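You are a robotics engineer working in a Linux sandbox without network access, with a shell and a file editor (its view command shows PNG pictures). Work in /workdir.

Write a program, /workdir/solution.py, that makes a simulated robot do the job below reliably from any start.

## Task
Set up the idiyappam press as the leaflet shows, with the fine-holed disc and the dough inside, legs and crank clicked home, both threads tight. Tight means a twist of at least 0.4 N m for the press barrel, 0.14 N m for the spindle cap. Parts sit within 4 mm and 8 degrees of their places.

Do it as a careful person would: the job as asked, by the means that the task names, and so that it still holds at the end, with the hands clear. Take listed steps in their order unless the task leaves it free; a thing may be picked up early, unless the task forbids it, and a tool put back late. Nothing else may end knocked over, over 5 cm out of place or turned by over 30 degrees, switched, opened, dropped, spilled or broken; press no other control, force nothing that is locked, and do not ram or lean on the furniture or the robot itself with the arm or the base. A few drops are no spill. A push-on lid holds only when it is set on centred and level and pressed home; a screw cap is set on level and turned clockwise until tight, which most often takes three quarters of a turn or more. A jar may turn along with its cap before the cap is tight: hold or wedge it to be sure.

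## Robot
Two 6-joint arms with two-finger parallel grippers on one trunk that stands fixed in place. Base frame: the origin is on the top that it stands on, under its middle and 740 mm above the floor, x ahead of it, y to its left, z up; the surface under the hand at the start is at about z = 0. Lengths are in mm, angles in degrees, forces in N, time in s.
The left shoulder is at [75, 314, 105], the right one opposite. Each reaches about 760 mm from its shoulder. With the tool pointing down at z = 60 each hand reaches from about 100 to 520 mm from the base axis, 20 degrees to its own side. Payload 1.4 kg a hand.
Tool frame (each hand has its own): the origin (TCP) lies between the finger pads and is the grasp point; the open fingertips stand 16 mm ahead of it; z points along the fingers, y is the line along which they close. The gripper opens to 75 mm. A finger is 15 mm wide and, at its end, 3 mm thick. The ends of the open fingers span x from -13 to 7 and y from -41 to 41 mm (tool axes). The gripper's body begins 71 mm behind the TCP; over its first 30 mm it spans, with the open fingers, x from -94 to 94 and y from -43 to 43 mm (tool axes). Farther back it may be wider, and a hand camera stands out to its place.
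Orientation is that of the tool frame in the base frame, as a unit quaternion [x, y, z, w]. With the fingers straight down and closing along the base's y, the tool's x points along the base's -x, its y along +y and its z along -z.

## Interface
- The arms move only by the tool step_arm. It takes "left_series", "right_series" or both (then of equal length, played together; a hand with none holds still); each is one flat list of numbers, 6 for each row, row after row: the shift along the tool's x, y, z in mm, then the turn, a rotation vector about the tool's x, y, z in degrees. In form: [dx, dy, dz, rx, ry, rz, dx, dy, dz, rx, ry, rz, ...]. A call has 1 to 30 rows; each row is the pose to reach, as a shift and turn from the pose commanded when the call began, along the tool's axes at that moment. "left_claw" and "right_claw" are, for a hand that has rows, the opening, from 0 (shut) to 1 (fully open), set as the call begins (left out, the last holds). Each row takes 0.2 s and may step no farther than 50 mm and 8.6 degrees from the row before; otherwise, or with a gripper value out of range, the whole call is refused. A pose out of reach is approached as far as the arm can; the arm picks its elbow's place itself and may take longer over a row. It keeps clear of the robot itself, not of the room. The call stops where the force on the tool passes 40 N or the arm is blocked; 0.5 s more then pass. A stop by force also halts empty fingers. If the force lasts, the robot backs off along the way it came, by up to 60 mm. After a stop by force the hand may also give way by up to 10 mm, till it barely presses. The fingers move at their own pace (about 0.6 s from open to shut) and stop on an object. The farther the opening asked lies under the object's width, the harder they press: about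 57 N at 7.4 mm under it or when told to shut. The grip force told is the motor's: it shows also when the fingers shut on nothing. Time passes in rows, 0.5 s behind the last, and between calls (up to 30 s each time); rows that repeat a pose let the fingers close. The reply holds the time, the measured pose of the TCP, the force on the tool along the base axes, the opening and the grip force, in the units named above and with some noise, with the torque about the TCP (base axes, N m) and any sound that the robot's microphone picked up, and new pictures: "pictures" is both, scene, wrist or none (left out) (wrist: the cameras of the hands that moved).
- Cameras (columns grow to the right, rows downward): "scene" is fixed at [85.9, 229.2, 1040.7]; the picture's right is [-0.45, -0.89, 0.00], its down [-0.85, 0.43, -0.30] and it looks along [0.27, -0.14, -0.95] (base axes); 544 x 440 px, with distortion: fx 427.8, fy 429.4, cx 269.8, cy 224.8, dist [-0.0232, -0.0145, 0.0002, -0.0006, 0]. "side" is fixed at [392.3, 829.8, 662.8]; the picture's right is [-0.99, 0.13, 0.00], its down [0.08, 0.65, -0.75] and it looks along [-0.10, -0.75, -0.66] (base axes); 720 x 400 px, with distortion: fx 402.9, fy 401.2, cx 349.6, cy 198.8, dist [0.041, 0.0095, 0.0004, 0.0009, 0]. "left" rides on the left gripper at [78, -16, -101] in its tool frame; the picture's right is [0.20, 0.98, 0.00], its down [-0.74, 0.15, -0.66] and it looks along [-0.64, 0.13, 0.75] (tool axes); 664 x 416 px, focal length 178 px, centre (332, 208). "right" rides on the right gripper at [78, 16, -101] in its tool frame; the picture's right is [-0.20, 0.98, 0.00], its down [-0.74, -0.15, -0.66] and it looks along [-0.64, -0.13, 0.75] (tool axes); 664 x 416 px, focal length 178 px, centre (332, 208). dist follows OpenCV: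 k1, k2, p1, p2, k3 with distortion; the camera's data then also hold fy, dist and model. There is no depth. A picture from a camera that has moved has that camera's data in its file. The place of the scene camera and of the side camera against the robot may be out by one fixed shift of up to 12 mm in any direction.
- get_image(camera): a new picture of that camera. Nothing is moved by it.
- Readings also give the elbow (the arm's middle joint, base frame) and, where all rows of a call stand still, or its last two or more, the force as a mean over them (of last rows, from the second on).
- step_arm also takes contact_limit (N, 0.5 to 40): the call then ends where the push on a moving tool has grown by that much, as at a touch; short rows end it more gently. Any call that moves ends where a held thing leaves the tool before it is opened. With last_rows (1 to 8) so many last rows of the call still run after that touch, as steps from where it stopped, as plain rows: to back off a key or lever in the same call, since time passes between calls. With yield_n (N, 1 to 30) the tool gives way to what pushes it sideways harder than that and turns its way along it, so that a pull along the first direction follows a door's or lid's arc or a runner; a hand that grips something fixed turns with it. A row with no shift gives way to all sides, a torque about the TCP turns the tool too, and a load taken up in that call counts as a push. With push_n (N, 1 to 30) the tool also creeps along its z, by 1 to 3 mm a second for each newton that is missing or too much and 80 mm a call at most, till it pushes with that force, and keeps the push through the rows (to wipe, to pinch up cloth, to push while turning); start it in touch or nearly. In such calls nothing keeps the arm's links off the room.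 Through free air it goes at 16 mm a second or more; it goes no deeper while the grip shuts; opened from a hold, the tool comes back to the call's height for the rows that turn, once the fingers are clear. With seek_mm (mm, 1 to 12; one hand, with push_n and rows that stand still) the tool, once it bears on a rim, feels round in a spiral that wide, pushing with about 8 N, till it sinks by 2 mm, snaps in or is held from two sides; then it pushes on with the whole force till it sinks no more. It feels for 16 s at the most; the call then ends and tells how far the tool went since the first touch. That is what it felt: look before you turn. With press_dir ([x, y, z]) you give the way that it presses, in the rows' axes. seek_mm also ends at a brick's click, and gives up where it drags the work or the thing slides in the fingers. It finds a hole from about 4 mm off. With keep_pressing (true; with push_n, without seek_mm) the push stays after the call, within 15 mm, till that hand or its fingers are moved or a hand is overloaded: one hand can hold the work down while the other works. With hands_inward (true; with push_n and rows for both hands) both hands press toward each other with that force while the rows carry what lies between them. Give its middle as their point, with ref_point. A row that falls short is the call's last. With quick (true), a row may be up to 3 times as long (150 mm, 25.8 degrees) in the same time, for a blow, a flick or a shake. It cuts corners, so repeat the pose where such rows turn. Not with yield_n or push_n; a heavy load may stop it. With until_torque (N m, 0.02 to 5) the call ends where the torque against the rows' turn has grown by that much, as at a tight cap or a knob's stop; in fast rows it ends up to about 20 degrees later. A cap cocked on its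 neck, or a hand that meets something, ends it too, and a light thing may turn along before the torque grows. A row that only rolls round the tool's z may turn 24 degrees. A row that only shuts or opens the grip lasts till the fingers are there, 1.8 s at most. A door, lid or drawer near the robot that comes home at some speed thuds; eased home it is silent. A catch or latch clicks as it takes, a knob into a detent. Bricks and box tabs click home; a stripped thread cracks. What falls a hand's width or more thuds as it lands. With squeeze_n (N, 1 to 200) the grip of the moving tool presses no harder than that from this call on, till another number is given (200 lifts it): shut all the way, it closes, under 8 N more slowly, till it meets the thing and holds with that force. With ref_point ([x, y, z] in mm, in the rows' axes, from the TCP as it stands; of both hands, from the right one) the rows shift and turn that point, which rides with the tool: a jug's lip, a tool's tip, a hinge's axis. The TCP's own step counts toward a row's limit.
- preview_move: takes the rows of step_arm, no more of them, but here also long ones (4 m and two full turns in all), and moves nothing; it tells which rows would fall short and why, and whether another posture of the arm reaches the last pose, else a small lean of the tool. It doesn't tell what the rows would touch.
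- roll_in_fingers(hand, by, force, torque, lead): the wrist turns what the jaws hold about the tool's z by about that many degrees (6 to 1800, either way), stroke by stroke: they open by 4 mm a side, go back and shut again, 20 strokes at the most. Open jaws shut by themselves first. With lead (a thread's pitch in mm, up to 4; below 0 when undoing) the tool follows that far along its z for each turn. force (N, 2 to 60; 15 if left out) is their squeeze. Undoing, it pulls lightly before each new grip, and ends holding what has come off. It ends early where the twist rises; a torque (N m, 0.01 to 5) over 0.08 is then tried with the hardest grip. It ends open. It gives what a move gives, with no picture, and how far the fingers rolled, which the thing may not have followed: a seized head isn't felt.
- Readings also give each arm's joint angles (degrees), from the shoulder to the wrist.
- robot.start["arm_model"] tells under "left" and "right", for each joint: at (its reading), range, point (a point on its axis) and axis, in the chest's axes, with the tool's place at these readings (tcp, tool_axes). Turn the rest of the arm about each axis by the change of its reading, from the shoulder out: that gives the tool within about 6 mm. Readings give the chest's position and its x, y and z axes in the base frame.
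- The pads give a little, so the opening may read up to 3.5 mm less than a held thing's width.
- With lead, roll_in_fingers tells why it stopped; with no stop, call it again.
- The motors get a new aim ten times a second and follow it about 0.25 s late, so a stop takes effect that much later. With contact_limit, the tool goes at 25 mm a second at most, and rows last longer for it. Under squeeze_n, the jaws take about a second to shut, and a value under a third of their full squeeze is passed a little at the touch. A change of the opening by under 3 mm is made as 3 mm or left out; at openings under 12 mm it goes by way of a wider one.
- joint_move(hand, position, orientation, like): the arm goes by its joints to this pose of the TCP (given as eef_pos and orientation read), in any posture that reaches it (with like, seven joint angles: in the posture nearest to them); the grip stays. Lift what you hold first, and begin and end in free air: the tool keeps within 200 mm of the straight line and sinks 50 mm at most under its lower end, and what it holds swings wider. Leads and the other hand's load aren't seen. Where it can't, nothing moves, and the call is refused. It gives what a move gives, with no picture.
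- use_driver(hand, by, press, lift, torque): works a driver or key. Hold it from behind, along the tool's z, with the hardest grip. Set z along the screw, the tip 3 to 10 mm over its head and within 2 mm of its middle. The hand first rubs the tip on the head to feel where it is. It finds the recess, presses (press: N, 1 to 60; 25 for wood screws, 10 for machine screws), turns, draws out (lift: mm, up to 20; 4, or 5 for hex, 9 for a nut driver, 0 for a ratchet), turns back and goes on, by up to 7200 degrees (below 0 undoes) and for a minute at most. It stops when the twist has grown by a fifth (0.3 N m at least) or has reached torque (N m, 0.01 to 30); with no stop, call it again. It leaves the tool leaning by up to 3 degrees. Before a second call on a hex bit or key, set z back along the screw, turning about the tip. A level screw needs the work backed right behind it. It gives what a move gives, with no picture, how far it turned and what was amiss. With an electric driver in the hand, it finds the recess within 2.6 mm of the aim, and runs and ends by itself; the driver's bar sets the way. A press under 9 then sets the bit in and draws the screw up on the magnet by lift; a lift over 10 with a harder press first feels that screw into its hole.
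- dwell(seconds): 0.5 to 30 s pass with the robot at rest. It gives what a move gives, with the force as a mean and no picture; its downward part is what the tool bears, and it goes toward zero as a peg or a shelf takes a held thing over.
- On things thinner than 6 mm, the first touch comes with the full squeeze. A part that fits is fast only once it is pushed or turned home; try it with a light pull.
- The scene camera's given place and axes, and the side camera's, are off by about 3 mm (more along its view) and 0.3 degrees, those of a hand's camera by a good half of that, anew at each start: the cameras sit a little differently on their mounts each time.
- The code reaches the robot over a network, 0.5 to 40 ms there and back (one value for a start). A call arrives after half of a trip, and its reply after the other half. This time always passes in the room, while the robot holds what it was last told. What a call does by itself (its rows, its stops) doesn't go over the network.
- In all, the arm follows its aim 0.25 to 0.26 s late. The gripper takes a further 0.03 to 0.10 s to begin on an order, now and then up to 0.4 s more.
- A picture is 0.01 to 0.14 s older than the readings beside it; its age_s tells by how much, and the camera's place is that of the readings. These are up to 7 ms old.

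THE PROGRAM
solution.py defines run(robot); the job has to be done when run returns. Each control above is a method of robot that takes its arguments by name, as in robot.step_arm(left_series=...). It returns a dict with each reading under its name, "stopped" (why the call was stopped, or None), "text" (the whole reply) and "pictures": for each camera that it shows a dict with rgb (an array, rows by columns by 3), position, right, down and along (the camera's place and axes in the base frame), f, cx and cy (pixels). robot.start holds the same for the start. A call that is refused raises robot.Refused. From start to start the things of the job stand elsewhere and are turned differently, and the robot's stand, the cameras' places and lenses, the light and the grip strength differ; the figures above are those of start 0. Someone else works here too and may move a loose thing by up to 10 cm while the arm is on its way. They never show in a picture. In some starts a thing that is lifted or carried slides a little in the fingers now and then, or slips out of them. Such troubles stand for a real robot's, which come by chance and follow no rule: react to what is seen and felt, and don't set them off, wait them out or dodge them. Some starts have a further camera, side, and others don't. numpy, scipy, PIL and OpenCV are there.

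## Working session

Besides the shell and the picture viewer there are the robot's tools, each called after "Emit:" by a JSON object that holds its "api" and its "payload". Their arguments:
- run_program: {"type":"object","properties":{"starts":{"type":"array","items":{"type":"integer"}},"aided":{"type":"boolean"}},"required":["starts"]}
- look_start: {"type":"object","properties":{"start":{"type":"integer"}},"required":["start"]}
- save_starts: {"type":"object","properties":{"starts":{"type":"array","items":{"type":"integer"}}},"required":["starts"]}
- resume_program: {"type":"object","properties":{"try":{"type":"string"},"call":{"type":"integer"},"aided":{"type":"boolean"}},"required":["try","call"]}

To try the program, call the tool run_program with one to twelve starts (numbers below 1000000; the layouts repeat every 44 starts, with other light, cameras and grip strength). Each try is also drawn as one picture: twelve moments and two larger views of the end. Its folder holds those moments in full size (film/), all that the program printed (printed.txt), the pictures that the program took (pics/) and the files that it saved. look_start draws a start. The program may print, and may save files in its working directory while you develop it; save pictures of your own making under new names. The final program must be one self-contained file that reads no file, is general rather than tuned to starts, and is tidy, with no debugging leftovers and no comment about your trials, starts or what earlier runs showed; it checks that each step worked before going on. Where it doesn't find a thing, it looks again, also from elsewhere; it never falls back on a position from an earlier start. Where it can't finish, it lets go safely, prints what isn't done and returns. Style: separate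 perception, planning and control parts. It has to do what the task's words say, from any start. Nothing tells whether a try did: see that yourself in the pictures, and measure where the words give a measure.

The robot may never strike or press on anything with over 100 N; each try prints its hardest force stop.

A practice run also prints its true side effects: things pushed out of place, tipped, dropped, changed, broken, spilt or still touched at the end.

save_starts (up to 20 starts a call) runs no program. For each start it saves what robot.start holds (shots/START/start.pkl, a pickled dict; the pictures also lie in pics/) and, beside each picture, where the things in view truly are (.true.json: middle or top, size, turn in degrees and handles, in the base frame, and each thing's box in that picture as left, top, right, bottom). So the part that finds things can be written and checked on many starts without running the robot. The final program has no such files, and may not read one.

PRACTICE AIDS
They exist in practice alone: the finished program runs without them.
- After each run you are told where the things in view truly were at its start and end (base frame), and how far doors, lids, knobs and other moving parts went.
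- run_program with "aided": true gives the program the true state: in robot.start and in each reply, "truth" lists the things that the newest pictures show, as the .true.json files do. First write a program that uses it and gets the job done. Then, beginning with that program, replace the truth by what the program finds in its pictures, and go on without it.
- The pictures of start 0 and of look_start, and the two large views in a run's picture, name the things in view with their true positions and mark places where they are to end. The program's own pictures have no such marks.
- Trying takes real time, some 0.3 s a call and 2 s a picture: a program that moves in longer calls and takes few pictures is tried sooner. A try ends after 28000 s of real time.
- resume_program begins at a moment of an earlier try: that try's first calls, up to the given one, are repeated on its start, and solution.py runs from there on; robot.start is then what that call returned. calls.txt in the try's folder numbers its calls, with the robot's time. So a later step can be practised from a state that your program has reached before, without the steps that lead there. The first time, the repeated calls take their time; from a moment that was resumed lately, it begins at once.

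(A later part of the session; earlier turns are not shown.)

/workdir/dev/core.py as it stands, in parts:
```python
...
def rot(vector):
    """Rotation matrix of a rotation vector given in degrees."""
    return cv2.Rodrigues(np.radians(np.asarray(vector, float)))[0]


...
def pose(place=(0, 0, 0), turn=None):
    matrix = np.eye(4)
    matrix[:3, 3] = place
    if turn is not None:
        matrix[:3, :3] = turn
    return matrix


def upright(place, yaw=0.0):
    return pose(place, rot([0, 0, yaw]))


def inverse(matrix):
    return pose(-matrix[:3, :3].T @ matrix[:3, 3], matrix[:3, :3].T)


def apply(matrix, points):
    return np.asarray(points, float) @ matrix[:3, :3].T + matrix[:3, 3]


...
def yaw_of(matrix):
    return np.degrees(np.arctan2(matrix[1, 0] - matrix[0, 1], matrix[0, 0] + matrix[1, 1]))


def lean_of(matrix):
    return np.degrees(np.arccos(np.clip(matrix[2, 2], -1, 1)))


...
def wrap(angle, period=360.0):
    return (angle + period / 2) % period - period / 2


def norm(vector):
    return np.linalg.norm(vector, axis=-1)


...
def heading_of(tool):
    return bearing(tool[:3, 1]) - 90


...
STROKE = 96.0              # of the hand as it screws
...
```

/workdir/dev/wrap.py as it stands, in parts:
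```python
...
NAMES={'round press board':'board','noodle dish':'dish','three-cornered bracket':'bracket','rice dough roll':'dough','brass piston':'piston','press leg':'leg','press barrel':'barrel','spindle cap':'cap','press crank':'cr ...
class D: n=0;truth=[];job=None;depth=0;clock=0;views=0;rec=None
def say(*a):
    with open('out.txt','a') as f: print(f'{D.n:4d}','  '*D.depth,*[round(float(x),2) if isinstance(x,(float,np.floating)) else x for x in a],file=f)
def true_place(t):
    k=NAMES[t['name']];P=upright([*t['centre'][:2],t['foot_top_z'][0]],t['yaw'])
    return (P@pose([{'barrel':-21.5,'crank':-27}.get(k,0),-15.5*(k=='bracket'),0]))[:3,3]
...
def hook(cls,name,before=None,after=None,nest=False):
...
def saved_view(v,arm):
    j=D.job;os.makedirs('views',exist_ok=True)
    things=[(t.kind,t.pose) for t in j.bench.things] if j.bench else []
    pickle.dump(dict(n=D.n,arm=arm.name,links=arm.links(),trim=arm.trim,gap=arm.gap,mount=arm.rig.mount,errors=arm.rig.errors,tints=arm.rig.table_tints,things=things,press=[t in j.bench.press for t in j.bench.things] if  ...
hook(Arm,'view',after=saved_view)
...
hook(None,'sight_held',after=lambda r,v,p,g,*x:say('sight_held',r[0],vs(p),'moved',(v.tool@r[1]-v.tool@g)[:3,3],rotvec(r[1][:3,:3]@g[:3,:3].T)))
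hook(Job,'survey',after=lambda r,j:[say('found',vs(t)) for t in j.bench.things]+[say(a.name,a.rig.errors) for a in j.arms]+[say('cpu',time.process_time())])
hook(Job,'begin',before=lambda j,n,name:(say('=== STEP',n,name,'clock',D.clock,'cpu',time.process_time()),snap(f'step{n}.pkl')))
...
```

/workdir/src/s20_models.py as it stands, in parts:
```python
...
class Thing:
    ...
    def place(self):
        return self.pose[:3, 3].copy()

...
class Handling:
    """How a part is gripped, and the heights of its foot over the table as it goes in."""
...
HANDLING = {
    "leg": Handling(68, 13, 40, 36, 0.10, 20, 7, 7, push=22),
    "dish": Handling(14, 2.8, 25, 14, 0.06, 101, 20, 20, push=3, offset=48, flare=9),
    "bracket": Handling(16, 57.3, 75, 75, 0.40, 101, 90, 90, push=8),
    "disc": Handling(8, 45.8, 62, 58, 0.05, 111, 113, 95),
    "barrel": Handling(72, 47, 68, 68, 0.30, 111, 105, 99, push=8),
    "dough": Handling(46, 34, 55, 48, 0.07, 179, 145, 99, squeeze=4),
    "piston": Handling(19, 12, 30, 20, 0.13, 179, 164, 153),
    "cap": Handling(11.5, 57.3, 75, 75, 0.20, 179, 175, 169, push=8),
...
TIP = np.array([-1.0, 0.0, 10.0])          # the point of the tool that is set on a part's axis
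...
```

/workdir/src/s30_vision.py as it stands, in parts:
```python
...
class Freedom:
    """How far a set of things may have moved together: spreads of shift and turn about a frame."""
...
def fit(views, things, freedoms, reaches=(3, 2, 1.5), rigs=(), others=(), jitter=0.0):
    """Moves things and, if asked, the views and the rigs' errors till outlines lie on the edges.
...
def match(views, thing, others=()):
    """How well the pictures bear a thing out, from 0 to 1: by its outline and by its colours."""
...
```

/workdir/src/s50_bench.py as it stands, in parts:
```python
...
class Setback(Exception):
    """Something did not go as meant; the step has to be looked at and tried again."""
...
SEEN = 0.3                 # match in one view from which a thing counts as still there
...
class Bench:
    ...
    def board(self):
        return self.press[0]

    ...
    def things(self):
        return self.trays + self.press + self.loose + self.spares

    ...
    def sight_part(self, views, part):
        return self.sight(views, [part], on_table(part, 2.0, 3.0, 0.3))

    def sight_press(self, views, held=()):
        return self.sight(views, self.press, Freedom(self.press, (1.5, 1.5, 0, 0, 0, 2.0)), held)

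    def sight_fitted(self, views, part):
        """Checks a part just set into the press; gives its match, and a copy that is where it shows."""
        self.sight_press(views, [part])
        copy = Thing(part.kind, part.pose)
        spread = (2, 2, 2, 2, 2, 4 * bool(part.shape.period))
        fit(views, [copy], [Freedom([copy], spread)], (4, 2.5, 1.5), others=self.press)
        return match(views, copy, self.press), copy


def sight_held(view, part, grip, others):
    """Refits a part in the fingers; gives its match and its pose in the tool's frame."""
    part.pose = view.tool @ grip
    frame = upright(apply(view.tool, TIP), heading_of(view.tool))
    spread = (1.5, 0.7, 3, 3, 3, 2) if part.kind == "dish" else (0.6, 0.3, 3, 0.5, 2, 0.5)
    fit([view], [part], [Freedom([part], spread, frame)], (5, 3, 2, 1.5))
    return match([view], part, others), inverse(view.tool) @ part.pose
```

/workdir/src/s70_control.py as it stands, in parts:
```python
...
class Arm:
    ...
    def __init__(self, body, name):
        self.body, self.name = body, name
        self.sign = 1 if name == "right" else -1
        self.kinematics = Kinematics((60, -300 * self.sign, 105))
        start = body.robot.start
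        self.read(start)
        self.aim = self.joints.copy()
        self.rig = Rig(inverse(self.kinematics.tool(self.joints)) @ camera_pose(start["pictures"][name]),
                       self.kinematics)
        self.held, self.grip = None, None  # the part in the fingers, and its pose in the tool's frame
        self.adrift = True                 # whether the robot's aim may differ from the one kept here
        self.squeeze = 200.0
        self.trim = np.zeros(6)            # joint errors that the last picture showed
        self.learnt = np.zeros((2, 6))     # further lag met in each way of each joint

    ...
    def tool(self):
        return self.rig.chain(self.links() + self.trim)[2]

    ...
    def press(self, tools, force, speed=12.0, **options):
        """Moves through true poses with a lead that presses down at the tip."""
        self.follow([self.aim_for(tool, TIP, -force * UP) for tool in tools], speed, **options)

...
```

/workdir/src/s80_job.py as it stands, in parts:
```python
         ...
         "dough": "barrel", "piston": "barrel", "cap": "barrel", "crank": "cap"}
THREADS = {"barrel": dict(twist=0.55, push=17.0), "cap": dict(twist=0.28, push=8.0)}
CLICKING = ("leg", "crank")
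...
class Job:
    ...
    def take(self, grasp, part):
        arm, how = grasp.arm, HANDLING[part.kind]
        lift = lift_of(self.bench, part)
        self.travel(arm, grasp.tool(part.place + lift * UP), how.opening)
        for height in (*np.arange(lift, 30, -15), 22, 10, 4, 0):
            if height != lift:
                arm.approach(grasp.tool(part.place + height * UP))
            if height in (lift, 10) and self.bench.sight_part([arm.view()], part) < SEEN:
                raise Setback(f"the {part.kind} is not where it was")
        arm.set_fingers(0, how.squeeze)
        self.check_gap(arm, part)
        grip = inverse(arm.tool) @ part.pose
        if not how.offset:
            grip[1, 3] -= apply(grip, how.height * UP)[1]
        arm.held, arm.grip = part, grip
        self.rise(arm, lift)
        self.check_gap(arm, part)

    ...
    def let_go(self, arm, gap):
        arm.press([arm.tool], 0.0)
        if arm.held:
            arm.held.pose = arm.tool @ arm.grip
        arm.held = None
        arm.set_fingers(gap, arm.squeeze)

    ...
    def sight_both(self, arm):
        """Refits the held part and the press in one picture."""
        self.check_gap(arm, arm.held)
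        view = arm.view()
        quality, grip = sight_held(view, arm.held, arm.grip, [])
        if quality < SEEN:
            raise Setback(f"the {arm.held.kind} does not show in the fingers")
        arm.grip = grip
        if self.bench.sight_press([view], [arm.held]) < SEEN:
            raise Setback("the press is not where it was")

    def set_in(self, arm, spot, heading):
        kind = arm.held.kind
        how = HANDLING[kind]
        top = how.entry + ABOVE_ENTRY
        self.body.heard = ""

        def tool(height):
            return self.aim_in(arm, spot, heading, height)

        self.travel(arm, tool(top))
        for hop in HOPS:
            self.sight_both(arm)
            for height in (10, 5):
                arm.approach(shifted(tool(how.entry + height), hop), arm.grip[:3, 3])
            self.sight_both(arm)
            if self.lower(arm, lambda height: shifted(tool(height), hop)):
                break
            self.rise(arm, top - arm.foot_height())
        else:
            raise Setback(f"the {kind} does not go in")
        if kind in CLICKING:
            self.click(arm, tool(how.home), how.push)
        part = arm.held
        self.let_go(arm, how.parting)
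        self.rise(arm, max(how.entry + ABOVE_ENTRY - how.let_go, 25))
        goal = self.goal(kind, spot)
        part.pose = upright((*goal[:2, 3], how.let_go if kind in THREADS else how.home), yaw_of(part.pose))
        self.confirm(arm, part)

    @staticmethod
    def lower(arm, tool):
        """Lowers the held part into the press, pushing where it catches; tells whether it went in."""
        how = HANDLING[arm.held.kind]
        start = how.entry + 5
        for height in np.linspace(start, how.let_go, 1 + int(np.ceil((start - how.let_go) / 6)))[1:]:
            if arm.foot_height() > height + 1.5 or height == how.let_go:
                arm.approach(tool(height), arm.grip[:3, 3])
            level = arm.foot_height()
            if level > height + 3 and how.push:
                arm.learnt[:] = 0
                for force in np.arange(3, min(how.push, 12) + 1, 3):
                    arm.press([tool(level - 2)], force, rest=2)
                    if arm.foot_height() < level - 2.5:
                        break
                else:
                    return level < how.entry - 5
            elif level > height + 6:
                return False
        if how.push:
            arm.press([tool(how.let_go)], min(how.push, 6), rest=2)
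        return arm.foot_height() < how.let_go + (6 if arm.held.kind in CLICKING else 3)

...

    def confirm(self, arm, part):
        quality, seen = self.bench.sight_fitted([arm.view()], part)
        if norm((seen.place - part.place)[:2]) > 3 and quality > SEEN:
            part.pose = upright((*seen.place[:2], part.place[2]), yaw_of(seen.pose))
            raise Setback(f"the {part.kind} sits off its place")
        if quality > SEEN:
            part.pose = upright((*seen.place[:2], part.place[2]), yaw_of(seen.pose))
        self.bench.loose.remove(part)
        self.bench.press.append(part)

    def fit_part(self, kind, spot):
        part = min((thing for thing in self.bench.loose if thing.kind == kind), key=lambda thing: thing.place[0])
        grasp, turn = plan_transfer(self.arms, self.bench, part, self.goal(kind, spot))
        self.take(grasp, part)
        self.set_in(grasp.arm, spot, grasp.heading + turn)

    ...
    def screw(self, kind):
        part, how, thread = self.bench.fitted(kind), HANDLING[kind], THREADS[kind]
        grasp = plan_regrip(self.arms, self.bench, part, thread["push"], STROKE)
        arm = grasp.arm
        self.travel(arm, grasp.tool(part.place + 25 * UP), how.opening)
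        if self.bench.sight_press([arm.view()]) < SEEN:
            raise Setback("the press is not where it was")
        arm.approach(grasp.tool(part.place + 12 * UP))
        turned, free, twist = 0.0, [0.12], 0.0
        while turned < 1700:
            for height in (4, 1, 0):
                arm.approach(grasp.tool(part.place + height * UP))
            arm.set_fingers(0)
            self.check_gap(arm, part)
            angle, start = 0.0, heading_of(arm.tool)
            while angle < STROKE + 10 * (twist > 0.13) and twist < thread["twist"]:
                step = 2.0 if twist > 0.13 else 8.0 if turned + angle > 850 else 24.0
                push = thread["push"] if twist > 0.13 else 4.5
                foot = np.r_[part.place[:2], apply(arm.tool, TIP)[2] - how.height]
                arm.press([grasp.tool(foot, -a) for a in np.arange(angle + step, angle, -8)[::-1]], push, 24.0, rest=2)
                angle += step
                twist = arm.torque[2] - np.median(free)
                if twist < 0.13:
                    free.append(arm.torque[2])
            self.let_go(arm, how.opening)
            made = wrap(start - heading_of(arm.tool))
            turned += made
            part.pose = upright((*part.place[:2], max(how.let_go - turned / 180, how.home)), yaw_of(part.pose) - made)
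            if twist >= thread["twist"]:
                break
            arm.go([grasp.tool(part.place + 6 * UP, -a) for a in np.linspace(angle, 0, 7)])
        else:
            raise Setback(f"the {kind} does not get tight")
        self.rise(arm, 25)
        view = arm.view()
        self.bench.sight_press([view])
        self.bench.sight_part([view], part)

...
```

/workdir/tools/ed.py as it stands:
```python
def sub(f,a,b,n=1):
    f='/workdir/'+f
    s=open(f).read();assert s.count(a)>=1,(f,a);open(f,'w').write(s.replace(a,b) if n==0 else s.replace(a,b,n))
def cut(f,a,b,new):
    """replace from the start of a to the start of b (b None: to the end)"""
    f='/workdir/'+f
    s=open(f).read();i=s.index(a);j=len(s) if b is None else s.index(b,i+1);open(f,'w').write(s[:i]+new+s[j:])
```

```bash
cd /workdir && export OMP_NUM_THREADS=1 && python - <<'EOF'
import sys;sys.path.insert(0,'tools')
from ed import *
cut('src/s50_bench.py','def sight_held(',None,'''def sight_held(view, part, grip):
    """Refits a part in the fingers; gives its match and its pose in the tool's frame."""
    part.pose = view.tool @ grip
    frame = upright(apply(view.tool, TIP), heading_of(view.tool))
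    spread = (1.5, 0.7, 1, 3, 3, 2) if part.kind == "dish" else (0.6, 0.3, 0.5, 0.4, 1, 0.5)
    fit([view], [part], [Freedom([part], spread, frame)], (2.5, 2, 1.5))
    return match([view], part), inverse(view.tool) @ part.pose
''')
cut('src/s50_bench.py','    def sight_fitted(','        copy = Thing','''    def find_press(self, views, centre, turns):
        """Fits the press anew about a centre, from several guesses of how far it has turned."""
        back = pose(-self.board.place * (1, 1, 0))
        poses, tried = [back @ thing.pose for thing in self.press], []
        for turn in turns:
            for thing, old in zip(self.press, poses):
                thing.pose = upright((*centre[:2], 0), turn) @ old
            fit(views, self.press, [Freedom(self.press, (3, 3, 0, 0, 0, 4))], (6, 4, 2.5))
            quality = sum(match(views, thing, self.things) for thing in self.press)
            tried.append((quality, [thing.pose for thing in self.press]))
        for thing, best in zip(self.press, max(tried, key=lambda entry: entry[0])[1]):
            thing.pose = best
        return self.sight_press(views)

    def sight_fitted(self, views, part):
        """Checks a part just set into the press; gives its match, and a copy that is where it shows."""
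''')
sub('src/s20_models.py','Handling(19, 12, 30, 20, 0.13, 179, 164, 153)','Handling(19, 12, 30, 20, 0.13, 179, 164, 153, push=6)')
f='src/s80_job.py'
sub(f,'arm.held, arm.grip = part, grip\n','arm.held, arm.grip, arm.taken = part, grip, grip\n')
sub(f,'quality, grip = sight_held(view, arm.held, arm.grip, [])','quality, grip = sight_held(view, arm.held, arm.taken)')
sub(f,'''        goal = self.goal(kind, spot)
        part.pose = upright((*goal[:2, 3], how.let_go if kind in THREADS else how.home), yaw_of(part.pose))
        self.confirm(arm, part)
''','''        self.confirm(arm, part, spot)
''')
cut(f,'    def confirm(','    def fit_part','''    def confirm(self, arm, part, spot):
        how, view = HANDLING[part.kind], arm.view()
        self.bench.sight_press([view], [part])
        goal = self.goal(part.kind, spot)
        part.pose = upright((*goal[:2, 3], how.let_go if part.kind in THREADS else how.home), yaw_of(part.pose))
        quality, seen = self.bench.sight_fitted([view], part)
        off = norm((seen.place - part.place)[:2]) > 3
        if quality > SEEN and not (off and part.kind in CLICKING):
            part.pose = upright((*seen.place[:2], part.place[2]), yaw_of(seen.pose))
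            if off:
                raise Setback(f"the {part.kind} sits off its place")
        self.bench.loose.remove(part)
        self.bench.press.append(part)

''')
sub(f,'''        if how.push:
            arm.press([tool(how.let_go)]''','''        if how.let_go == how.home or arm.held.kind in THREADS:
            arm.press([tool(how.let_go)]''')
sub(f,'turned, free, twist = 0.0, [0.12], 0.0','turned, free, twist, firm = 0.0, [0.12], 0.0, 0')
sub(f,'while angle < STROKE + 10 * (twist > 0.13) and twist < thread["twist"]:','while angle < STROKE + 10 * (twist > 0.13) and firm < 3:')
sub(f,'''                if twist < 0.13:
                    free''','''                firm += 3 if twist > 1.2 * thread["twist"] else twist > thread["twist"]
                if twist < 0.13:
                    free''')
sub(f,'''            self.let_go(arm, how.opening)
            made''','''            centre = apply(arm.tool, TIP)
            self.let_go(arm, how.opening)
            made''')
sub(f,'if twist >= thread["twist"]:\n                break','if firm >= 3:\n                break')
sub(f,'''        view = arm.view()
        self.bench.sight_press([view])
        self.bench.sight_part([view], part)
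''','''        view, yaw = arm.view(), yaw_of(part.pose)
        if self.bench.find_press([view], centre, range(0, -30, -4)) < SEEN:
            raise Setback("the press is not where it was")
        part.pose = upright(part.place, yaw)
        self.bench.sight_part([view], part)
''')
sub(f,'dict(twist=0.55, push=17.0), "cap": dict(twist=0.28','dict(twist=0.46, push=18.0), "cap": dict(twist=0.25')
sub('src/s70_control.py',"        self.adrift = True                 #","        self.taken = None                  # that pose as it was taken, or as it was after sliding\n        self.adrift = True                 #")
w='dev/wrap.py'
sub(w,"hook(Job,'survey',","""def slide(r,j,a):
    t=[t for t in D.truth if NAMES.get(t['name'])==a.held.kind];b=[t for t in D.truth if t['name']=='round press board']
    if not t or not b: return
    t=min(t,key=lambda t:norm(true_place(t)-a.held.place));off=j.bench.board.place-true_place(b[0]);P=a.tool@a.taken
    mid=np.array((0,0,47*(a.held.kind=='leg')));e=rot([0,0,heading_of(a.tool)]).T@(true_place(t)+off+mid-apply(P,mid))
    say('TRUE-taken',e,'tilt',t['tilt'],lean_of(P))
    if norm(e)>3: print('SLID?',D.n,a.held.kind,e,t['tilt'])
hook(Job,'sight_both',after=slide)
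hook(Job,'survey',""")
sub(w,"held=(j.bench.things.index(arm.held),arm.grip) if","held=(j.bench.things.index(arm.held),arm.taken) if")
EOF
python tools/build.py dev/wrap.py; grep -n "twist" src/s80_job.py | head -20
```

```text
7:THREADS = {"barrel": dict(twist=0.46, push=18.0), "cap": dict(twist=0.25, push=8.0)}
226:        turned, free, twist, firm = 0.0, [0.12], 0.0, 0
233:            while angle < STROKE + 10 * (twist > 0.13) and firm < 3:
234:                step = 2.0 if twist > 0.13 else 8.0 if turned + angle > 850 else 24.0
235:                push = thread["push"] if twist > 0.13 else 4.5
239:                twist = arm.torque[2] - np.median(free)
240:                firm += 3 if twist > 1.2 * thread["twist"] else twist > thread["twist"]
241:                if twist < 0.13:
```

Emit:
{"api": "run_program", "payload": {"starts": [0,1,4,5,6,7,8,9], "aided": true}}

```text
start 0: the program ran to its end; ended at 1070 s after 660 calls; force stops 0; side effects: none; picture: runs/023_start0/film.png
truly, at the start (base frame, mm): round press board middle [360.0, 74.0, 10.0], turned -86.0 degrees; noodle dish middle [302.0, 459.0, 14.0], turned -96.0 degrees; three-cornered bracket middle [291.0, 306.0, 15.0], turned -96.0 degrees; fine-holed disc middle [254.0, -168.0, 16.0], turned -98.0 degrees; rice dough roll middle [355.0, -92.0, 31.0], turned -98.0 degrees; brass piston middle [339.0, -169.0, 16.0], turned -98.0 degrees; press leg middle [441.0, 464.0, 54.0], turned -96.0 degrees; press leg middle [435.0, 410.0, 54.0], turned -96.0 degrees; press leg middle [430.0, 355.0, 54.0], turned -96.0 degrees; press barrel middle [436.0, -128.0, 44.0], turned -98.0 degrees; spindle cap middle [420.0, -241.0, 39.0], turned -98.0 degrees; press crank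 middle [325.0, -275.0, 23.0], turned -98.0 degrees; dark tray middle [340.0, -199.0, 7.0], turned -98.0 degrees; slotted disc middle [243.0, -247.0, 16.0], turned -98.0 degrees; dark tray middle [333.0, 370.0, 10.0], turned -96.0 degrees; star-holed disc middle [264.0, -88.0, 16.0], turned -98.0 degrees
truly, at the end (base frame, mm): round press board middle [357.0, 75.0, 10.0], turned -89.0 degrees; noodle dish middle [361.0, 76.0, 30.0], turned -152.0 degrees; three-cornered bracket middle [373.0, 76.0, 101.0], turned -90.0 degrees; fine-holed disc middle [358.0, 75.0, 97.0], turned -145.0 degrees; rice dough roll middle [358.0, 77.0, 126.0], turned -95.0 degrees; brass piston middle [358.0, 76.0, 165.0], turned -93.0 degrees; press leg middle [326.0, 129.0, 54.0], turned -156.0 degrees; press leg middle [327.0, 21.0, 54.0], turned -161.0 degrees; press leg middle [419.0, 76.0, 54.0], turned -139.0 degrees; press barrel middle [356.0, 54.0, 139.0], turned -93.0 degrees; spindle cap middle [357.0, 76.0, 204.0], turned -58.0 degrees; press crank middle [359.0, 48.0, 246.0], turned -88.0 degrees; slotted disc middle [243.0, -247.0, 16.0], turned -98.0 degrees; dark tray middle [333.0, 370.0, 10.0], turned -96.0 degrees
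192 stopped in row 15 (left hand): the held thing left the tool; the comma
CHANGED 197 dish [358.8  72.9  20. ] -> [363.0, 74.0, 30.0] 0 [20.0, 39.0]
CHANGED 197 disc [ 252.  -168.7   13.9] -> [282.0, 60.0, 22.0] 0 [20.0, 24.0]
SLID? 468 cap [ 2.5 -0.8 -2.1] 2

start 1: the program ran to its end; ended at 997 s after 637 calls; force stops 0; side effects: none; picture: runs/023_start1/film.png
truly, at the start (base frame, mm): round press board middle [365.0, 161.0, 10.0], turned -95.0 degrees; noodle dish middle [311.0, 539.0, 14.0], turned -92.0 degrees; three-cornered bracket middle [311.0, 386.0, 15.0], turned -92.0 degrees; fine-holed disc middle [268.0, -91.0, 16.0], turned -90.0 degrees; rice dough roll middle [359.0, -3.0, 31.0], turned -90.0 degrees; brass piston middle [353.0, -81.0, 16.0], turned -90.0 degrees; press leg middle [449.0, 554.0, 54.0], turned -92.0 degrees; press leg middle [448.0, 499.0, 54.0], turned -92.0 degrees; press leg middle [446.0, 444.0, 54.0], turned -92.0 degrees; press barrel middle [443.0, -28.0, 44.0], turned -90.0 degrees; spindle cap middle [442.0, -142.0, 39.0], turned -90.0 degrees; press crank middle [352.0, -188.0, 23.0], turned -90.0 degrees; slotted disc middle [267.0, -171.0, 16.0], turned -90.0 degrees; dark tray middle [348.0, 453.0, 10.0], turned -92.0 degrees; dark tray middle [358.0, -111.0, 7.0], turned -90.0 degrees; star-holed disc middle [268.0, -11.0, 16.0], turned -90.0 degrees
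truly, at the end (base frame, mm): round press board middle [363.0, 158.0, 10.0], turned -97.0 degrees; noodle dish middle [364.0, 159.0, 30.0], turned -160.0 degrees; three-cornered bracket middle [378.0, 156.0, 101.0], turned -97.0 degrees; fine-holed disc middle [363.0, 159.0, 97.0], turned -55.0 degrees; rice dough roll middle [362.0, 157.0, 126.0], turned -70.0 degrees; brass piston middle [363.0, 158.0, 165.0], turned -48.0 degrees; press leg middle [326.0, 108.0, 54.0], turned -162.0 degrees; press leg middle [338.0, 215.0, 54.0], turned -121.0 degrees; press leg middle [425.0, 151.0, 54.0], turned -136.0 degrees; press barrel middle [359.0, 137.0, 139.0], turned -100.0 degrees; spindle cap middle [363.0, 158.0, 204.0], turned -81.0 degrees; press crank middle [360.0, 131.0, 246.0], turned -96.0 degrees; dark tray middle [348.0, 453.0, 10.0], turned -92.0 degrees
SLID? 137 dish [ 1.7  1.9 -2.5] 2

start 4: the program ran to its end; ended at 618 s after 397 calls; force stops 0; side effects: press dough is still touched; picture: runs/023_start4/film.png
truly, at the start (base frame, mm): round press board middle [297.0, 121.0, 10.0], turned -89.0 degrees; noodle dish middle [257.0, 516.0, 14.0], turned -96.0 degrees; three-cornered bracket middle [245.0, 364.0, 15.0], turned -96.0 degrees; fine-holed disc middle [197.0, -124.0, 16.0], turned -93.0 degrees; rice dough roll middle [292.0, -41.0, 31.0], turned -93.0 degrees; brass piston middle [283.0, -119.0, 16.0], turned -93.0 degrees; press leg middle [396.0, 521.0, 54.0], turned -96.0 degrees; press leg middle [390.0, 466.0, 54.0], turned -96.0 degrees; press leg middle [384.0, 411.0, 54.0], turned -96.0 degrees; press barrel middle [376.0, -70.0, 44.0], turned -93.0 degrees; spindle cap middle [369.0, -184.0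, 39.0], turned -93.0 degrees; press crank middle [276.0, -226.0, 23.0], turned -93.0 degrees; dark tray middle [287.0, 427.0, 10.0], turned -96.0 degrees; dark tray middle [286.0, -149.0, 7.0], turned -93.0 degrees; slotted disc middle [193.0, -204.0, 16.0], turned -93.0 degrees; press leaflet middle [567.0, 98.0, 133.0], turned -90.0 degrees
truly, at the end (base frame, mm): round press board middle [300.0, 123.0, 10.0], turned -97.0 degrees; noodle dish middle [301.0, 124.0, 30.0], turned -171.0 degrees; three-cornered bracket middle [290.0, 111.0, 101.0], turned 142.0 degrees; fine-holed disc middle [300.0, 123.0, 97.0], turned -67.0 degrees; rice dough roll middle [302.0, 119.0, 221.0], turned -89.0 degrees; brass piston middle [283.0, -119.0, 16.0], turned -93.0 degrees; press leg middle [276.0, 180.0, 54.0], turned -171.0 degrees; press leg middle [262.0, 73.0, 54.0], turned -165.0 degrees; press leg middle [361.0, 115.0, 54.0], turned -155.0 degrees; press barrel middle [296.0, 102.0, 139.0], turned -100.0 degrees; spindle cap middle [369.0, -184.0, 39.0], turned -93.0 degrees; press crank middle [276.0, -226.0, 23.0], turned -93.0 degrees; star-holed disc middle [202.0, -44.0, 16.0], turned -93.0 degrees; press leaflet middle [567.0, 98.0, 133.0], turned -90.0 degrees; dark tray middle [286.0, -149.0, 7.0], turned -93.0 degrees; dark tray middle [287.0, 427.0, 10.0], turned -96.0 degrees
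397 the dough does not show in the fingers
397 still holding
FAILED 397 Setback('still holding')

start 5: the program ran to its end; ended at 1019 s after 653 calls; force stops 0; side effects: none; picture: runs/023_start5/film.png
truly, at the start (base frame, mm): round press board middle [328.0, -125.0, 10.0], turned -107.0 degrees; noodle dish middle [280.0, 266.0, 14.0], turned -101.0 degrees; three-cornered bracket middle [257.0, 115.0, 15.0], turned -101.0 degrees; fine-holed disc middle [268.0, -385.0, 16.0], turned -87.0 degrees; rice dough roll middle [352.0, -292.0, 31.0], turned -87.0 degrees; brass piston middle [352.0, -371.0, 16.0], turned -87.0 degrees; press leg middle [419.0, 260.0, 54.0], turned -101.0 degrees; press leg middle [409.0, 206.0, 54.0], turned -101.0 degrees; press leg middle [399.0, 152.0, 54.0], turned -101.0 degrees; press barrel middle [439.0, -312.0, 44.0], turned -87.0 degrees; spindle cap middle [445.0, -425.0, 39.0], turned -87.0 degrees; press crank middle [358.0, -478.0, 23.0], turned -87.0 degrees; dark tray middle [359.0, -400.0, 7.0], turned -87.0 degrees; star-holed disc middle [263.0, -306.0, 16.0], turned -87.0 degrees; dark tray middle [304.0, 175.0, 10.0], turned -101.0 degrees; slotted disc middle [272.0, -465.0, 16.0], turned -87.0 degrees
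truly, at the end (base frame, mm): round press board middle [329.0, -127.0, 10.0], turned -109.0 degrees; noodle dish middle [329.0, -127.0, 30.0], turned 161.0 degrees; three-cornered bracket middle [344.0, -133.0, 101.0], turned -110.0 degrees; fine-holed disc middle [330.0, -128.0, 97.0], turned -36.0 degrees; rice dough roll middle [329.0, -128.0, 126.0], turned -57.0 degrees; brass piston middle [330.0, -127.0, 165.0], turned -57.0 degrees; press leg middle [282.0, -168.0, 54.0], turned -161.0 degrees; press leg middle [317.0, -67.0, 54.0], turned -143.0 degrees; press leg middle [388.0, -148.0, 54.0], turned -134.0 degrees; press barrel middle [321.0, -147.0, 139.0], turned -112.0 degrees; spindle cap middle [329.0, -128.0, 204.0], turned -39.0 degrees; press crank middle [321.0, -154.0, 246.0], turned -109.0 degrees; slotted disc middle [272.0, -465.0, 16.0], turned -87.0 degrees; star-holed disc middle [263.0, -305.0, 16.0], turned -87.0 degrees; dark tray middle [359.0, -400.0, 7.0], turned -87.0 degrees

start 6: the program ran to its end; ended at 316 s after 224 calls; force stops 0; side effects: press spider is still touched; picture: runs/023_start6/film.png
truly, at the start (base frame, mm): round press board middle [271.0, 129.0, 10.0], turned -90.0 degrees; noodle dish middle [230.0, 497.0, 14.0], turned -86.0 degrees; three-cornered bracket middle [245.0, 345.0, 15.0], turned -86.0 degrees; fine-holed disc middle [200.0, -143.0, 16.0], turned -81.0 degrees; rice dough roll middle [275.0, -41.0, 31.0], turned -81.0 degrees; brass piston middle [282.0, -119.0, 16.0], turned -81.0 degrees; press leg middle [366.0, 526.0, 54.0], turned -86.0 degrees; press leg middle [370.0, 471.0, 54.0], turned -86.0 degrees; press leg middle [373.0, 416.0, 54.0], turned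 -86.0 degrees; press barrel middle [363.0, -52.0, 44.0], turned -81.0 degrees; spindle cap middle [381.0, -164.0, 39.0], turned -81.0 degrees; press crank middle [299.0, -225.0, 23.0], turned -81.0 degrees; dark tray middle [275.0, 415.0, 10.0], turned -86.0 degrees; dark tray middle [292.0, -148.0, 7.0], turned -81.0 degrees; slotted disc middle [212.0, -222.0, 16.0], turned -81.0 degrees; star-holed disc middle [187.0, -64.0, 16.0], turned -81.0 degrees
truly, at the end (base frame, mm): round press board middle [271.0, 129.0, 10.0], turned -90.0 degrees; noodle dish middle [273.0, 129.0, 30.0], turned -154.0 degrees; three-cornered bracket middle [285.0, 130.0, 125.0], turned -86.0 degrees; fine-holed disc middle [200.0, -143.0, 16.0], turned -81.0 degrees; rice dough roll middle [275.0, -41.0, 31.0], turned -81.0 degrees; brass piston middle [282.0, -119.0, 16.0], turned -81.0 degrees; press leg middle [333.0, 130.0, 54.0], turned -154.0 degrees; press leg middle [241.0, 75.0, 54.0], turned -166.0 degrees; press leg middle [240.0, 183.0, 54.0], turned -136.0 degrees; press barrel middle [363.0, -52.0, 44.0], turned -81.0 degrees; spindle cap middle [381.0, -164.0, 39.0], turned -81.0 degrees; press crank middle [299.0, -225.0, 23.0], turned -81.0 degrees; star-holed disc middle [187.0, -64.0, 16.0], turned -81.0 degrees; press leaflet middle [565.0, 120.0, 133.0], turned -90.0 degrees; dark tray middle [292.0, -148.0, 7.0], turned -81.0 degrees; dark tray middle [275.0, 415.0, 10.0], turned -86.0 degrees
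SLID? 140 dish [ 2.2  2.1 -0.9] 2
224 the bracket does not go in
224 still holding
FAILED 224 Setback('still holding')

start 7: the program ran to its end; ended at 1002 s after 637 calls; force stops 0; side effects: none; picture: runs/023_start7/film.png
truly, at the start (base frame, mm): round press board middle [357.0, 170.0, 10.0], turned -90.0 degrees; noodle dish middle [287.0, 530.0, 14.0], turned -81.0 degrees; three-cornered bracket middle [317.0, 380.0, 15.0], turned -81.0 degrees; fine-holed disc middle [263.0, -79.0, 16.0], turned -94.0 degrees; rice dough roll middle [359.0, 2.0, 31.0], turned -94.0 degrees; brass piston middle [349.0, -75.0, 16.0], turned -94.0 degrees; press leg middle [420.0, 572.0, 54.0], turned -81.0 degrees; press leg middle [429.0, 518.0, 54.0], turned -81.0 degrees; press leg middle [438.0, 463.0, 54.0], turned -81.0 degrees; press barrel middle [442.0, -28.0, 44.0], turned -94.0 degrees; spindle cap middle [434.0, -142.0, 39.0], turned -94.0 degrees; press crank middle [341.0, -182.0, 23.0], turned -94.0 degrees; slotted disc middle [257.0, -159.0, 16.0], turned -94.0 degrees; dark tray middle [351.0, -106.0, 7.0], turned -94.0 degrees; dark tray middle [340.0, 452.0, 10.0], turned -81.0 degrees; star-holed disc middle [269.0, 1.0, 16.0], turned -94.0 degrees
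truly, at the end (base frame, mm): round press board middle [356.0, 170.0, 10.0], turned -95.0 degrees; noodle dish middle [355.0, 170.0, 30.0], turned -152.0 degrees; three-cornered bracket middle [371.0, 169.0, 101.0], turned -96.0 degrees; fine-holed disc middle [355.0, 171.0, 97.0], turned -61.0 degrees; rice dough roll middle [355.0, 170.0, 126.0], turned -73.0 degrees; brass piston middle [356.0, 170.0, 165.0], turned -65.0 degrees; press leg middle [417.0, 165.0, 54.0], turned -128.0 degrees; press leg middle [329.0, 226.0, 54.0], turned -134.0 degrees; press leg middle [320.0, 119.0, 54.0], turned -144.0 degrees; press barrel middle [352.0, 149.0, 139.0], turned -100.0 degrees; spindle cap middle [355.0, 170.0, 204.0], turned -83.0 degrees; press crank middle [354.0, 143.0, 246.0], turned -94.0 degrees; dark tray middle [340.0, 452.0, 10.0], turned -81.0 degrees
SLID? 137 dish [-0.3  0.8 -5.9] 4
SLID? 140 dish [-0.7  1.  -3.3] 2

start 8: the program ran to its end; ended at 1098 s after 696 calls; force stops 0; side effects: none; picture: runs/023_start8/film.png
truly, at the start (base frame, mm): round press board middle [364.0, 67.0, 10.0], turned -100.0 degrees; noodle dish middle [278.0, 442.0, 14.0], turned -91.0 degrees; three-cornered bracket middle [281.0, 289.0, 15.0], turned -91.0 degrees; fine-holed disc middle [274.0, -188.0, 16.0], turned -91.0 degrees; rice dough roll middle [366.0, -102.0, 31.0], turned -91.0 degrees; brass piston middle [359.0, -180.0, 16.0], turned -91.0 degrees; press leg middle [417.0, 459.0, 54.0], turned -91.0 degrees; press leg middle [416.0, 404.0, 54.0], turned -91.0 degrees; press leg middle [415.0, 349.0, 54.0], turned -91.0 degrees; press barrel middle [450.0, -128.0, 44.0], turned -91.0 degrees; spindle cap middle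 [448.0, -241.0, 39.0], turned -91.0 degrees; press crank middle [357.0, -287.0, 23.0], turned -91.0 degrees; dark tray middle [317.0, 356.0, 10.0], turned -91.0 degrees; dark tray middle [363.0, -210.0, 7.0], turned -91.0 degrees; slotted disc middle [272.0, -268.0, 16.0], turned -91.0 degrees; star-holed disc middle [275.0, -108.0, 16.0], turned -91.0 degrees
truly, at the end (base frame, mm): round press board middle [362.0, 66.0, 10.0], turned -102.0 degrees; noodle dish middle [362.0, 68.0, 30.0], turned -178.0 degrees; three-cornered bracket middle [377.0, 63.0, 101.0], turned -103.0 degrees; fine-holed disc middle [363.0, 66.0, 97.0], turned -63.0 degrees; rice dough roll middle [362.0, 66.0, 126.0], turned -91.0 degrees; brass piston middle [362.0, 67.0, 165.0], turned -72.0 degrees; press leg middle [321.0, 20.0, 54.0], turned -164.0 degrees; press leg middle [343.0, 125.0, 54.0], turned -142.0 degrees; press leg middle [423.0, 53.0, 54.0], turned -135.0 degrees; press barrel middle [355.0, 46.0, 139.0], turned -110.0 degrees; spindle cap middle [362.0, 66.0, 204.0], turned -51.0 degrees; press crank middle [357.0, 40.0, 246.0], turned -101.0 degrees; dark tray middle [317.0, 356.0, 10.0], turned -91.0 degrees; slotted disc middle [272.0, -268.0, 16.0], turned -91.0 degrees
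SLID? 137 dish [ 2.4  0.3 -2.3] 1
SLID? 140 dish [ 3.1  0.8 -3.7] 2
160 the dish sits off its place
CHANGED 164 dish [367.2  67.4  20. ] -> [367.0, 68.0, 30.0] 0 [20.0, 39.0]
232 the fingers do not hold the disc
CHANGED 237 disc [ 274.  -189.3   14.3] -> [283.0, -184.0, 16.0] 0 [14.0, 18.0]
SLID? 449 dough [-1.6 -1.5 -2.9] 3
SLID? 452 dough [-2.5 -1.5 -2.4] 2

start 9: the program ran to its end; ended at 1039 s after 663 calls; force stops 0; side effects: none; picture: runs/023_start9/film.png
truly, at the start (base frame, mm): round press board middle [311.0, -114.0, 10.0], turned -85.0 degrees; noodle dish middle [301.0, 244.0, 14.0], turned -93.0 degrees; three-cornered bracket middle [300.0, 91.0, 15.0], turned -93.0 degrees; fine-holed disc middle [257.0, -369.0, 16.0], turned -98.0 degrees; rice dough roll middle [358.0, -294.0, 31.0], turned -98.0 degrees; brass piston middle [343.0, -370.0, 16.0], turned -98.0 degrees; press leg middle [440.0, 258.0, 54.0], turned -93.0 degrees; press leg middle [437.0, 203.0, 54.0], turned -93.0 degrees; press leg middle [435.0, 149.0, 54.0], turned -93.0 degrees; press barrel middle [439.0, -329.0, 44.0], turned -98.0 degrees; spindle cap middle [423.0, -442.0, 39.0], turned -98.0 degrees; press crank middle [328.0, -477.0, 23.0], turned -98.0 degrees; star-holed disc middle [268.0, -289.0, 16.0], turned -98.0 degrees; dark tray middle [343.0, -401.0, 7.0], turned -98.0 degrees; dark tray middle [337.0, 158.0, 10.0], turned -93.0 degrees; slotted disc middle [246.0, -448.0, 16.0], turned -98.0 degrees
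truly, at the end (base frame, mm): round press board middle [311.0, -116.0, 10.0], turned -91.0 degrees; noodle dish middle [310.0, -118.0, 30.0], turned 180.0 degrees; three-cornered bracket middle [327.0, -117.0, 101.0], turned -92.0 degrees; fine-holed disc middle [310.0, -116.0, 97.0], turned -49.0 degrees; rice dough roll middle [311.0, -117.0, 126.0], turned -64.0 degrees; brass piston middle [312.0, -116.0, 165.0], turned -49.0 degrees; press leg middle [281.0, -62.0, 54.0], turned -152.0 degrees; press leg middle [279.0, -169.0, 54.0], turned -149.0 degrees; press leg middle [373.0, -117.0, 54.0], turned -142.0 degrees; press barrel middle [309.0, -137.0, 139.0], turned -95.0 degrees; spindle cap middle [311.0, -116.0, 204.0], turned -41.0 degrees; press crank middle [334.0, -131.0, 246.0], turned -33.0 degrees; slotted disc middle [246.0, -448.0, 16.0], turned -98.0 degrees; dark tray middle [343.0, -401.0, 7.0], turned -98.0 degrees; star-holed disc middle [268.0, -289.0, 16.0], turned -98.0 degrees
143 the fingers do not hold the dish
CHANGED 147 dish [301.9 245.6   4.4] -> [310.0, -109.0, 30.0] 0 [20.0, 39.0]
SLID? 162 dish [ 2.  -2.1 -2.7] 1
SLID? 165 dish [ 2.  -2.3 -2.9] 2
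```

```bash
cd /workdir; echo S0; awk '$1>=186 && $1<=200' runs/023_start0/out.txt | cut -c1-260; echo S9; awk '$1>=130 && $1<=147' runs/023_start9/out.txt | cut -c1-260; echo S8;  awk '$1>=226 && $1<=237' runs/023_start8/out.txt | cut -c1-260
```

```text
S0
 186  approach z 32.09 miss [-0.   0.6 -1.4] [ 0.5 -0.1  0.2] F [ 2.6 -8.   1.2] gap 61.9
 187  sight_part 0.86 disc@[ 256.6 -169.5   13.9] err[ 2.6 -1.5 -0.1] yaw-0.0 tilt 0.0/0 trim [ 0.2  2.4 -2.9 -0.1 -0.2  1.7]
 188  approach z 25.94 miss [ 0.1 -0.5  0.3] [-0.1 -0.3  0.1] F [ 3.  -7.8  1.7] gap 61.9
 189  approach z 21.94 miss [-0.3 -2.2  3. ] [-0.4 -0.4 -0.1] F [-1.7  1.6 -0.2] gap 61.9
 190  fingers 0 -> 45.2
 192  > ['stopped in row 15 (left hand): the held thing left the tool; the commanded pose is now the measured one']
 192  !!! SETBACK stopped in row 15 (left hand): the held thing left the tool; the commanded pose is now the measured one
 193  fingers 30 -> 29.9
 196  travel left [102.4 562.9 236. ] 80 25 gap 29.9
 197  CHANGED dish [363.4  72.1  20. ] -> [363.0, 74.0, 30.0] -148.0 0 [20.0, 39.0]
 197  CHANGED disc [ 256.6 -169.5   13.9] -> [282.0, 60.0, 22.0] -106.0 0 [20.0, 24.0]
 197  UNSEEN disc
 198  travel left [286.6  59.2 134. ] -2 43 gap 61.9
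 199  sight_part 0.47 disc@[285.8  58.7  19.8] err[ 3.8 -1.3 -0.2] yaw0.0 tilt 0.0/0 trim [ 0.9  0.8 -0.2 -0.1  1.5  0.4]
 200  approach z 118.76 miss [-0.2 -0.2 -1.5] [ 0.1  0.4 -0.1] F [ 0.8 -0.5  2. ] gap 61.9
S9
 130  press 0.0 hd -59.93 lag 0.05 miss [-0.1 -0.5  1.8] z 7.12 F [-0.4 -1.1 -0.3] M 0.06 gap 13.0
 131  fingers 36 -> 36.0
 133  sight_press 0.62 board@[ 310.4 -117.9   -0. ] err[-0.6 -3.9 -0. ] yaw0.3 tilt 0.0/0 | leg@[ 284.6 -174.3    7. ] err[-1.4 -3.3 -0. ] yaw-0.0 tilt 0.0/0 trim [ 0.6 -0.6  0.7 -0.3  0.8  0.4]
 133  sight_fitted 0.41 leg@[274.8 -67.4   6.6] err[-1.2 -3.4 -0.4] yaw-0.0 tilt 0.1/0 off [ 0.3 -0.  -0.4]
 133  === STEP 3 set in the dish clock 232.4 cpu 54.69
 134  travel left [278.  198.8  63. ] -29 10 gap 24.8
 135  sight_part 0.84 dish@[301.  240.8   4.2] err[-0.  -3.2  0.2] yaw0.0 tilt 0.0/0 trim [ 1.6  1.1 -0.5 -1.4  1.1  1.8]
 136  approach z 40.24 miss [-0.5 -0.1 -0.3] [-0.2  0.2 -0.2] F [-0.8 -0.4  1.4] gap 24.8
 137  approach z 28.24 miss [ 0.2 -0.4  0. ] [-0.2  0.2 -0.2] F [-0.5 -0.3  1.7] gap 24.8
 138  sight_part 0.78 dish@[300.9 240.7   4.4] err[-0.1 -3.3  0.4] yaw0.0 tilt 0.0/0 trim [ 1.3  1.7 -0.4 -1.5  0.2  0.9]
 139  approach z 22.43 miss [-0.9  0.3 -0.1] [-0.1  0.4 -0.2] F [-0.5 -0.5  2.2] gap 24.8
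 140  approach z 18.43 miss [-0.2 -0.   0.5] [-0.1  0.3 -0.1] F [-1.4 -1.2  1.5] gap 24.8
 141  fingers 0 -> 1.4
 143  travel left [ 265.2 -106.8  129.6] -104 10 gap 1.1
 143  !!! SETBACK the fingers do not hold the dish
 144  fingers 30 -> 30.2
 146  travel left [101.8 557.2 234.2] 76 25 gap 30.2
 147  CHANGED dish [300.9 240.7   4.4] -> [310.0, -109.0, 30.0] -171.0 0 [20.0, 39.0]
S8
 226  sight_part 0.61 disc@[ 279.1 -190.8   14.2] err[ 5.1 -2.8  0.2] yaw-0.0 tilt 0.0/0 trim [ 0.4  0.6 -0.3 -1.2  2.6  1.1]
 227  approach z 44.25 miss [ 0.2  1.9 -3.8] [0.8 0.6 0.3] F [  4.4 -10.6   2.2] gap 61.9
 228  approach z 32.25 miss [-0.3  0.8 -2.5] [-0.1  0.1  0.2] F [ 2.  -6.5  1.2] gap 61.9
 229  sight_part 0.85 disc@[ 278.9 -190.8   14.3] err[ 4.9 -2.8  0.3] yaw-0.0 tilt 0.0/0 trim [ 0.2  1.2 -1.3  0.1  3.6  1. ]
 230  approach z 26.25 miss [-1.1 -0.1  1.6] [-0.3  0.4  0.1] F [-1.5  4.6 -0.5] gap 61.9
 231  approach z 22.25 miss [ 0.4 -1.7  3. ] [-0.6  0.3  0. ] F [-1.4 -0.9  1.2] gap 61.9
 232  fingers 0 -> 0.0
 232  !!! SETBACK the fingers do not hold the disc
 233  fingers 30 -> 30.1
 236  travel left [128.8 533.8 220.9] 79 18 gap 30.1
 237  CHANGED disc [ 278.9 -190.8   14.3] -> [283.0, -184.0, 16.0] -92.0 0 [14.0, 18.0]
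 237  UNSEEN disc
```

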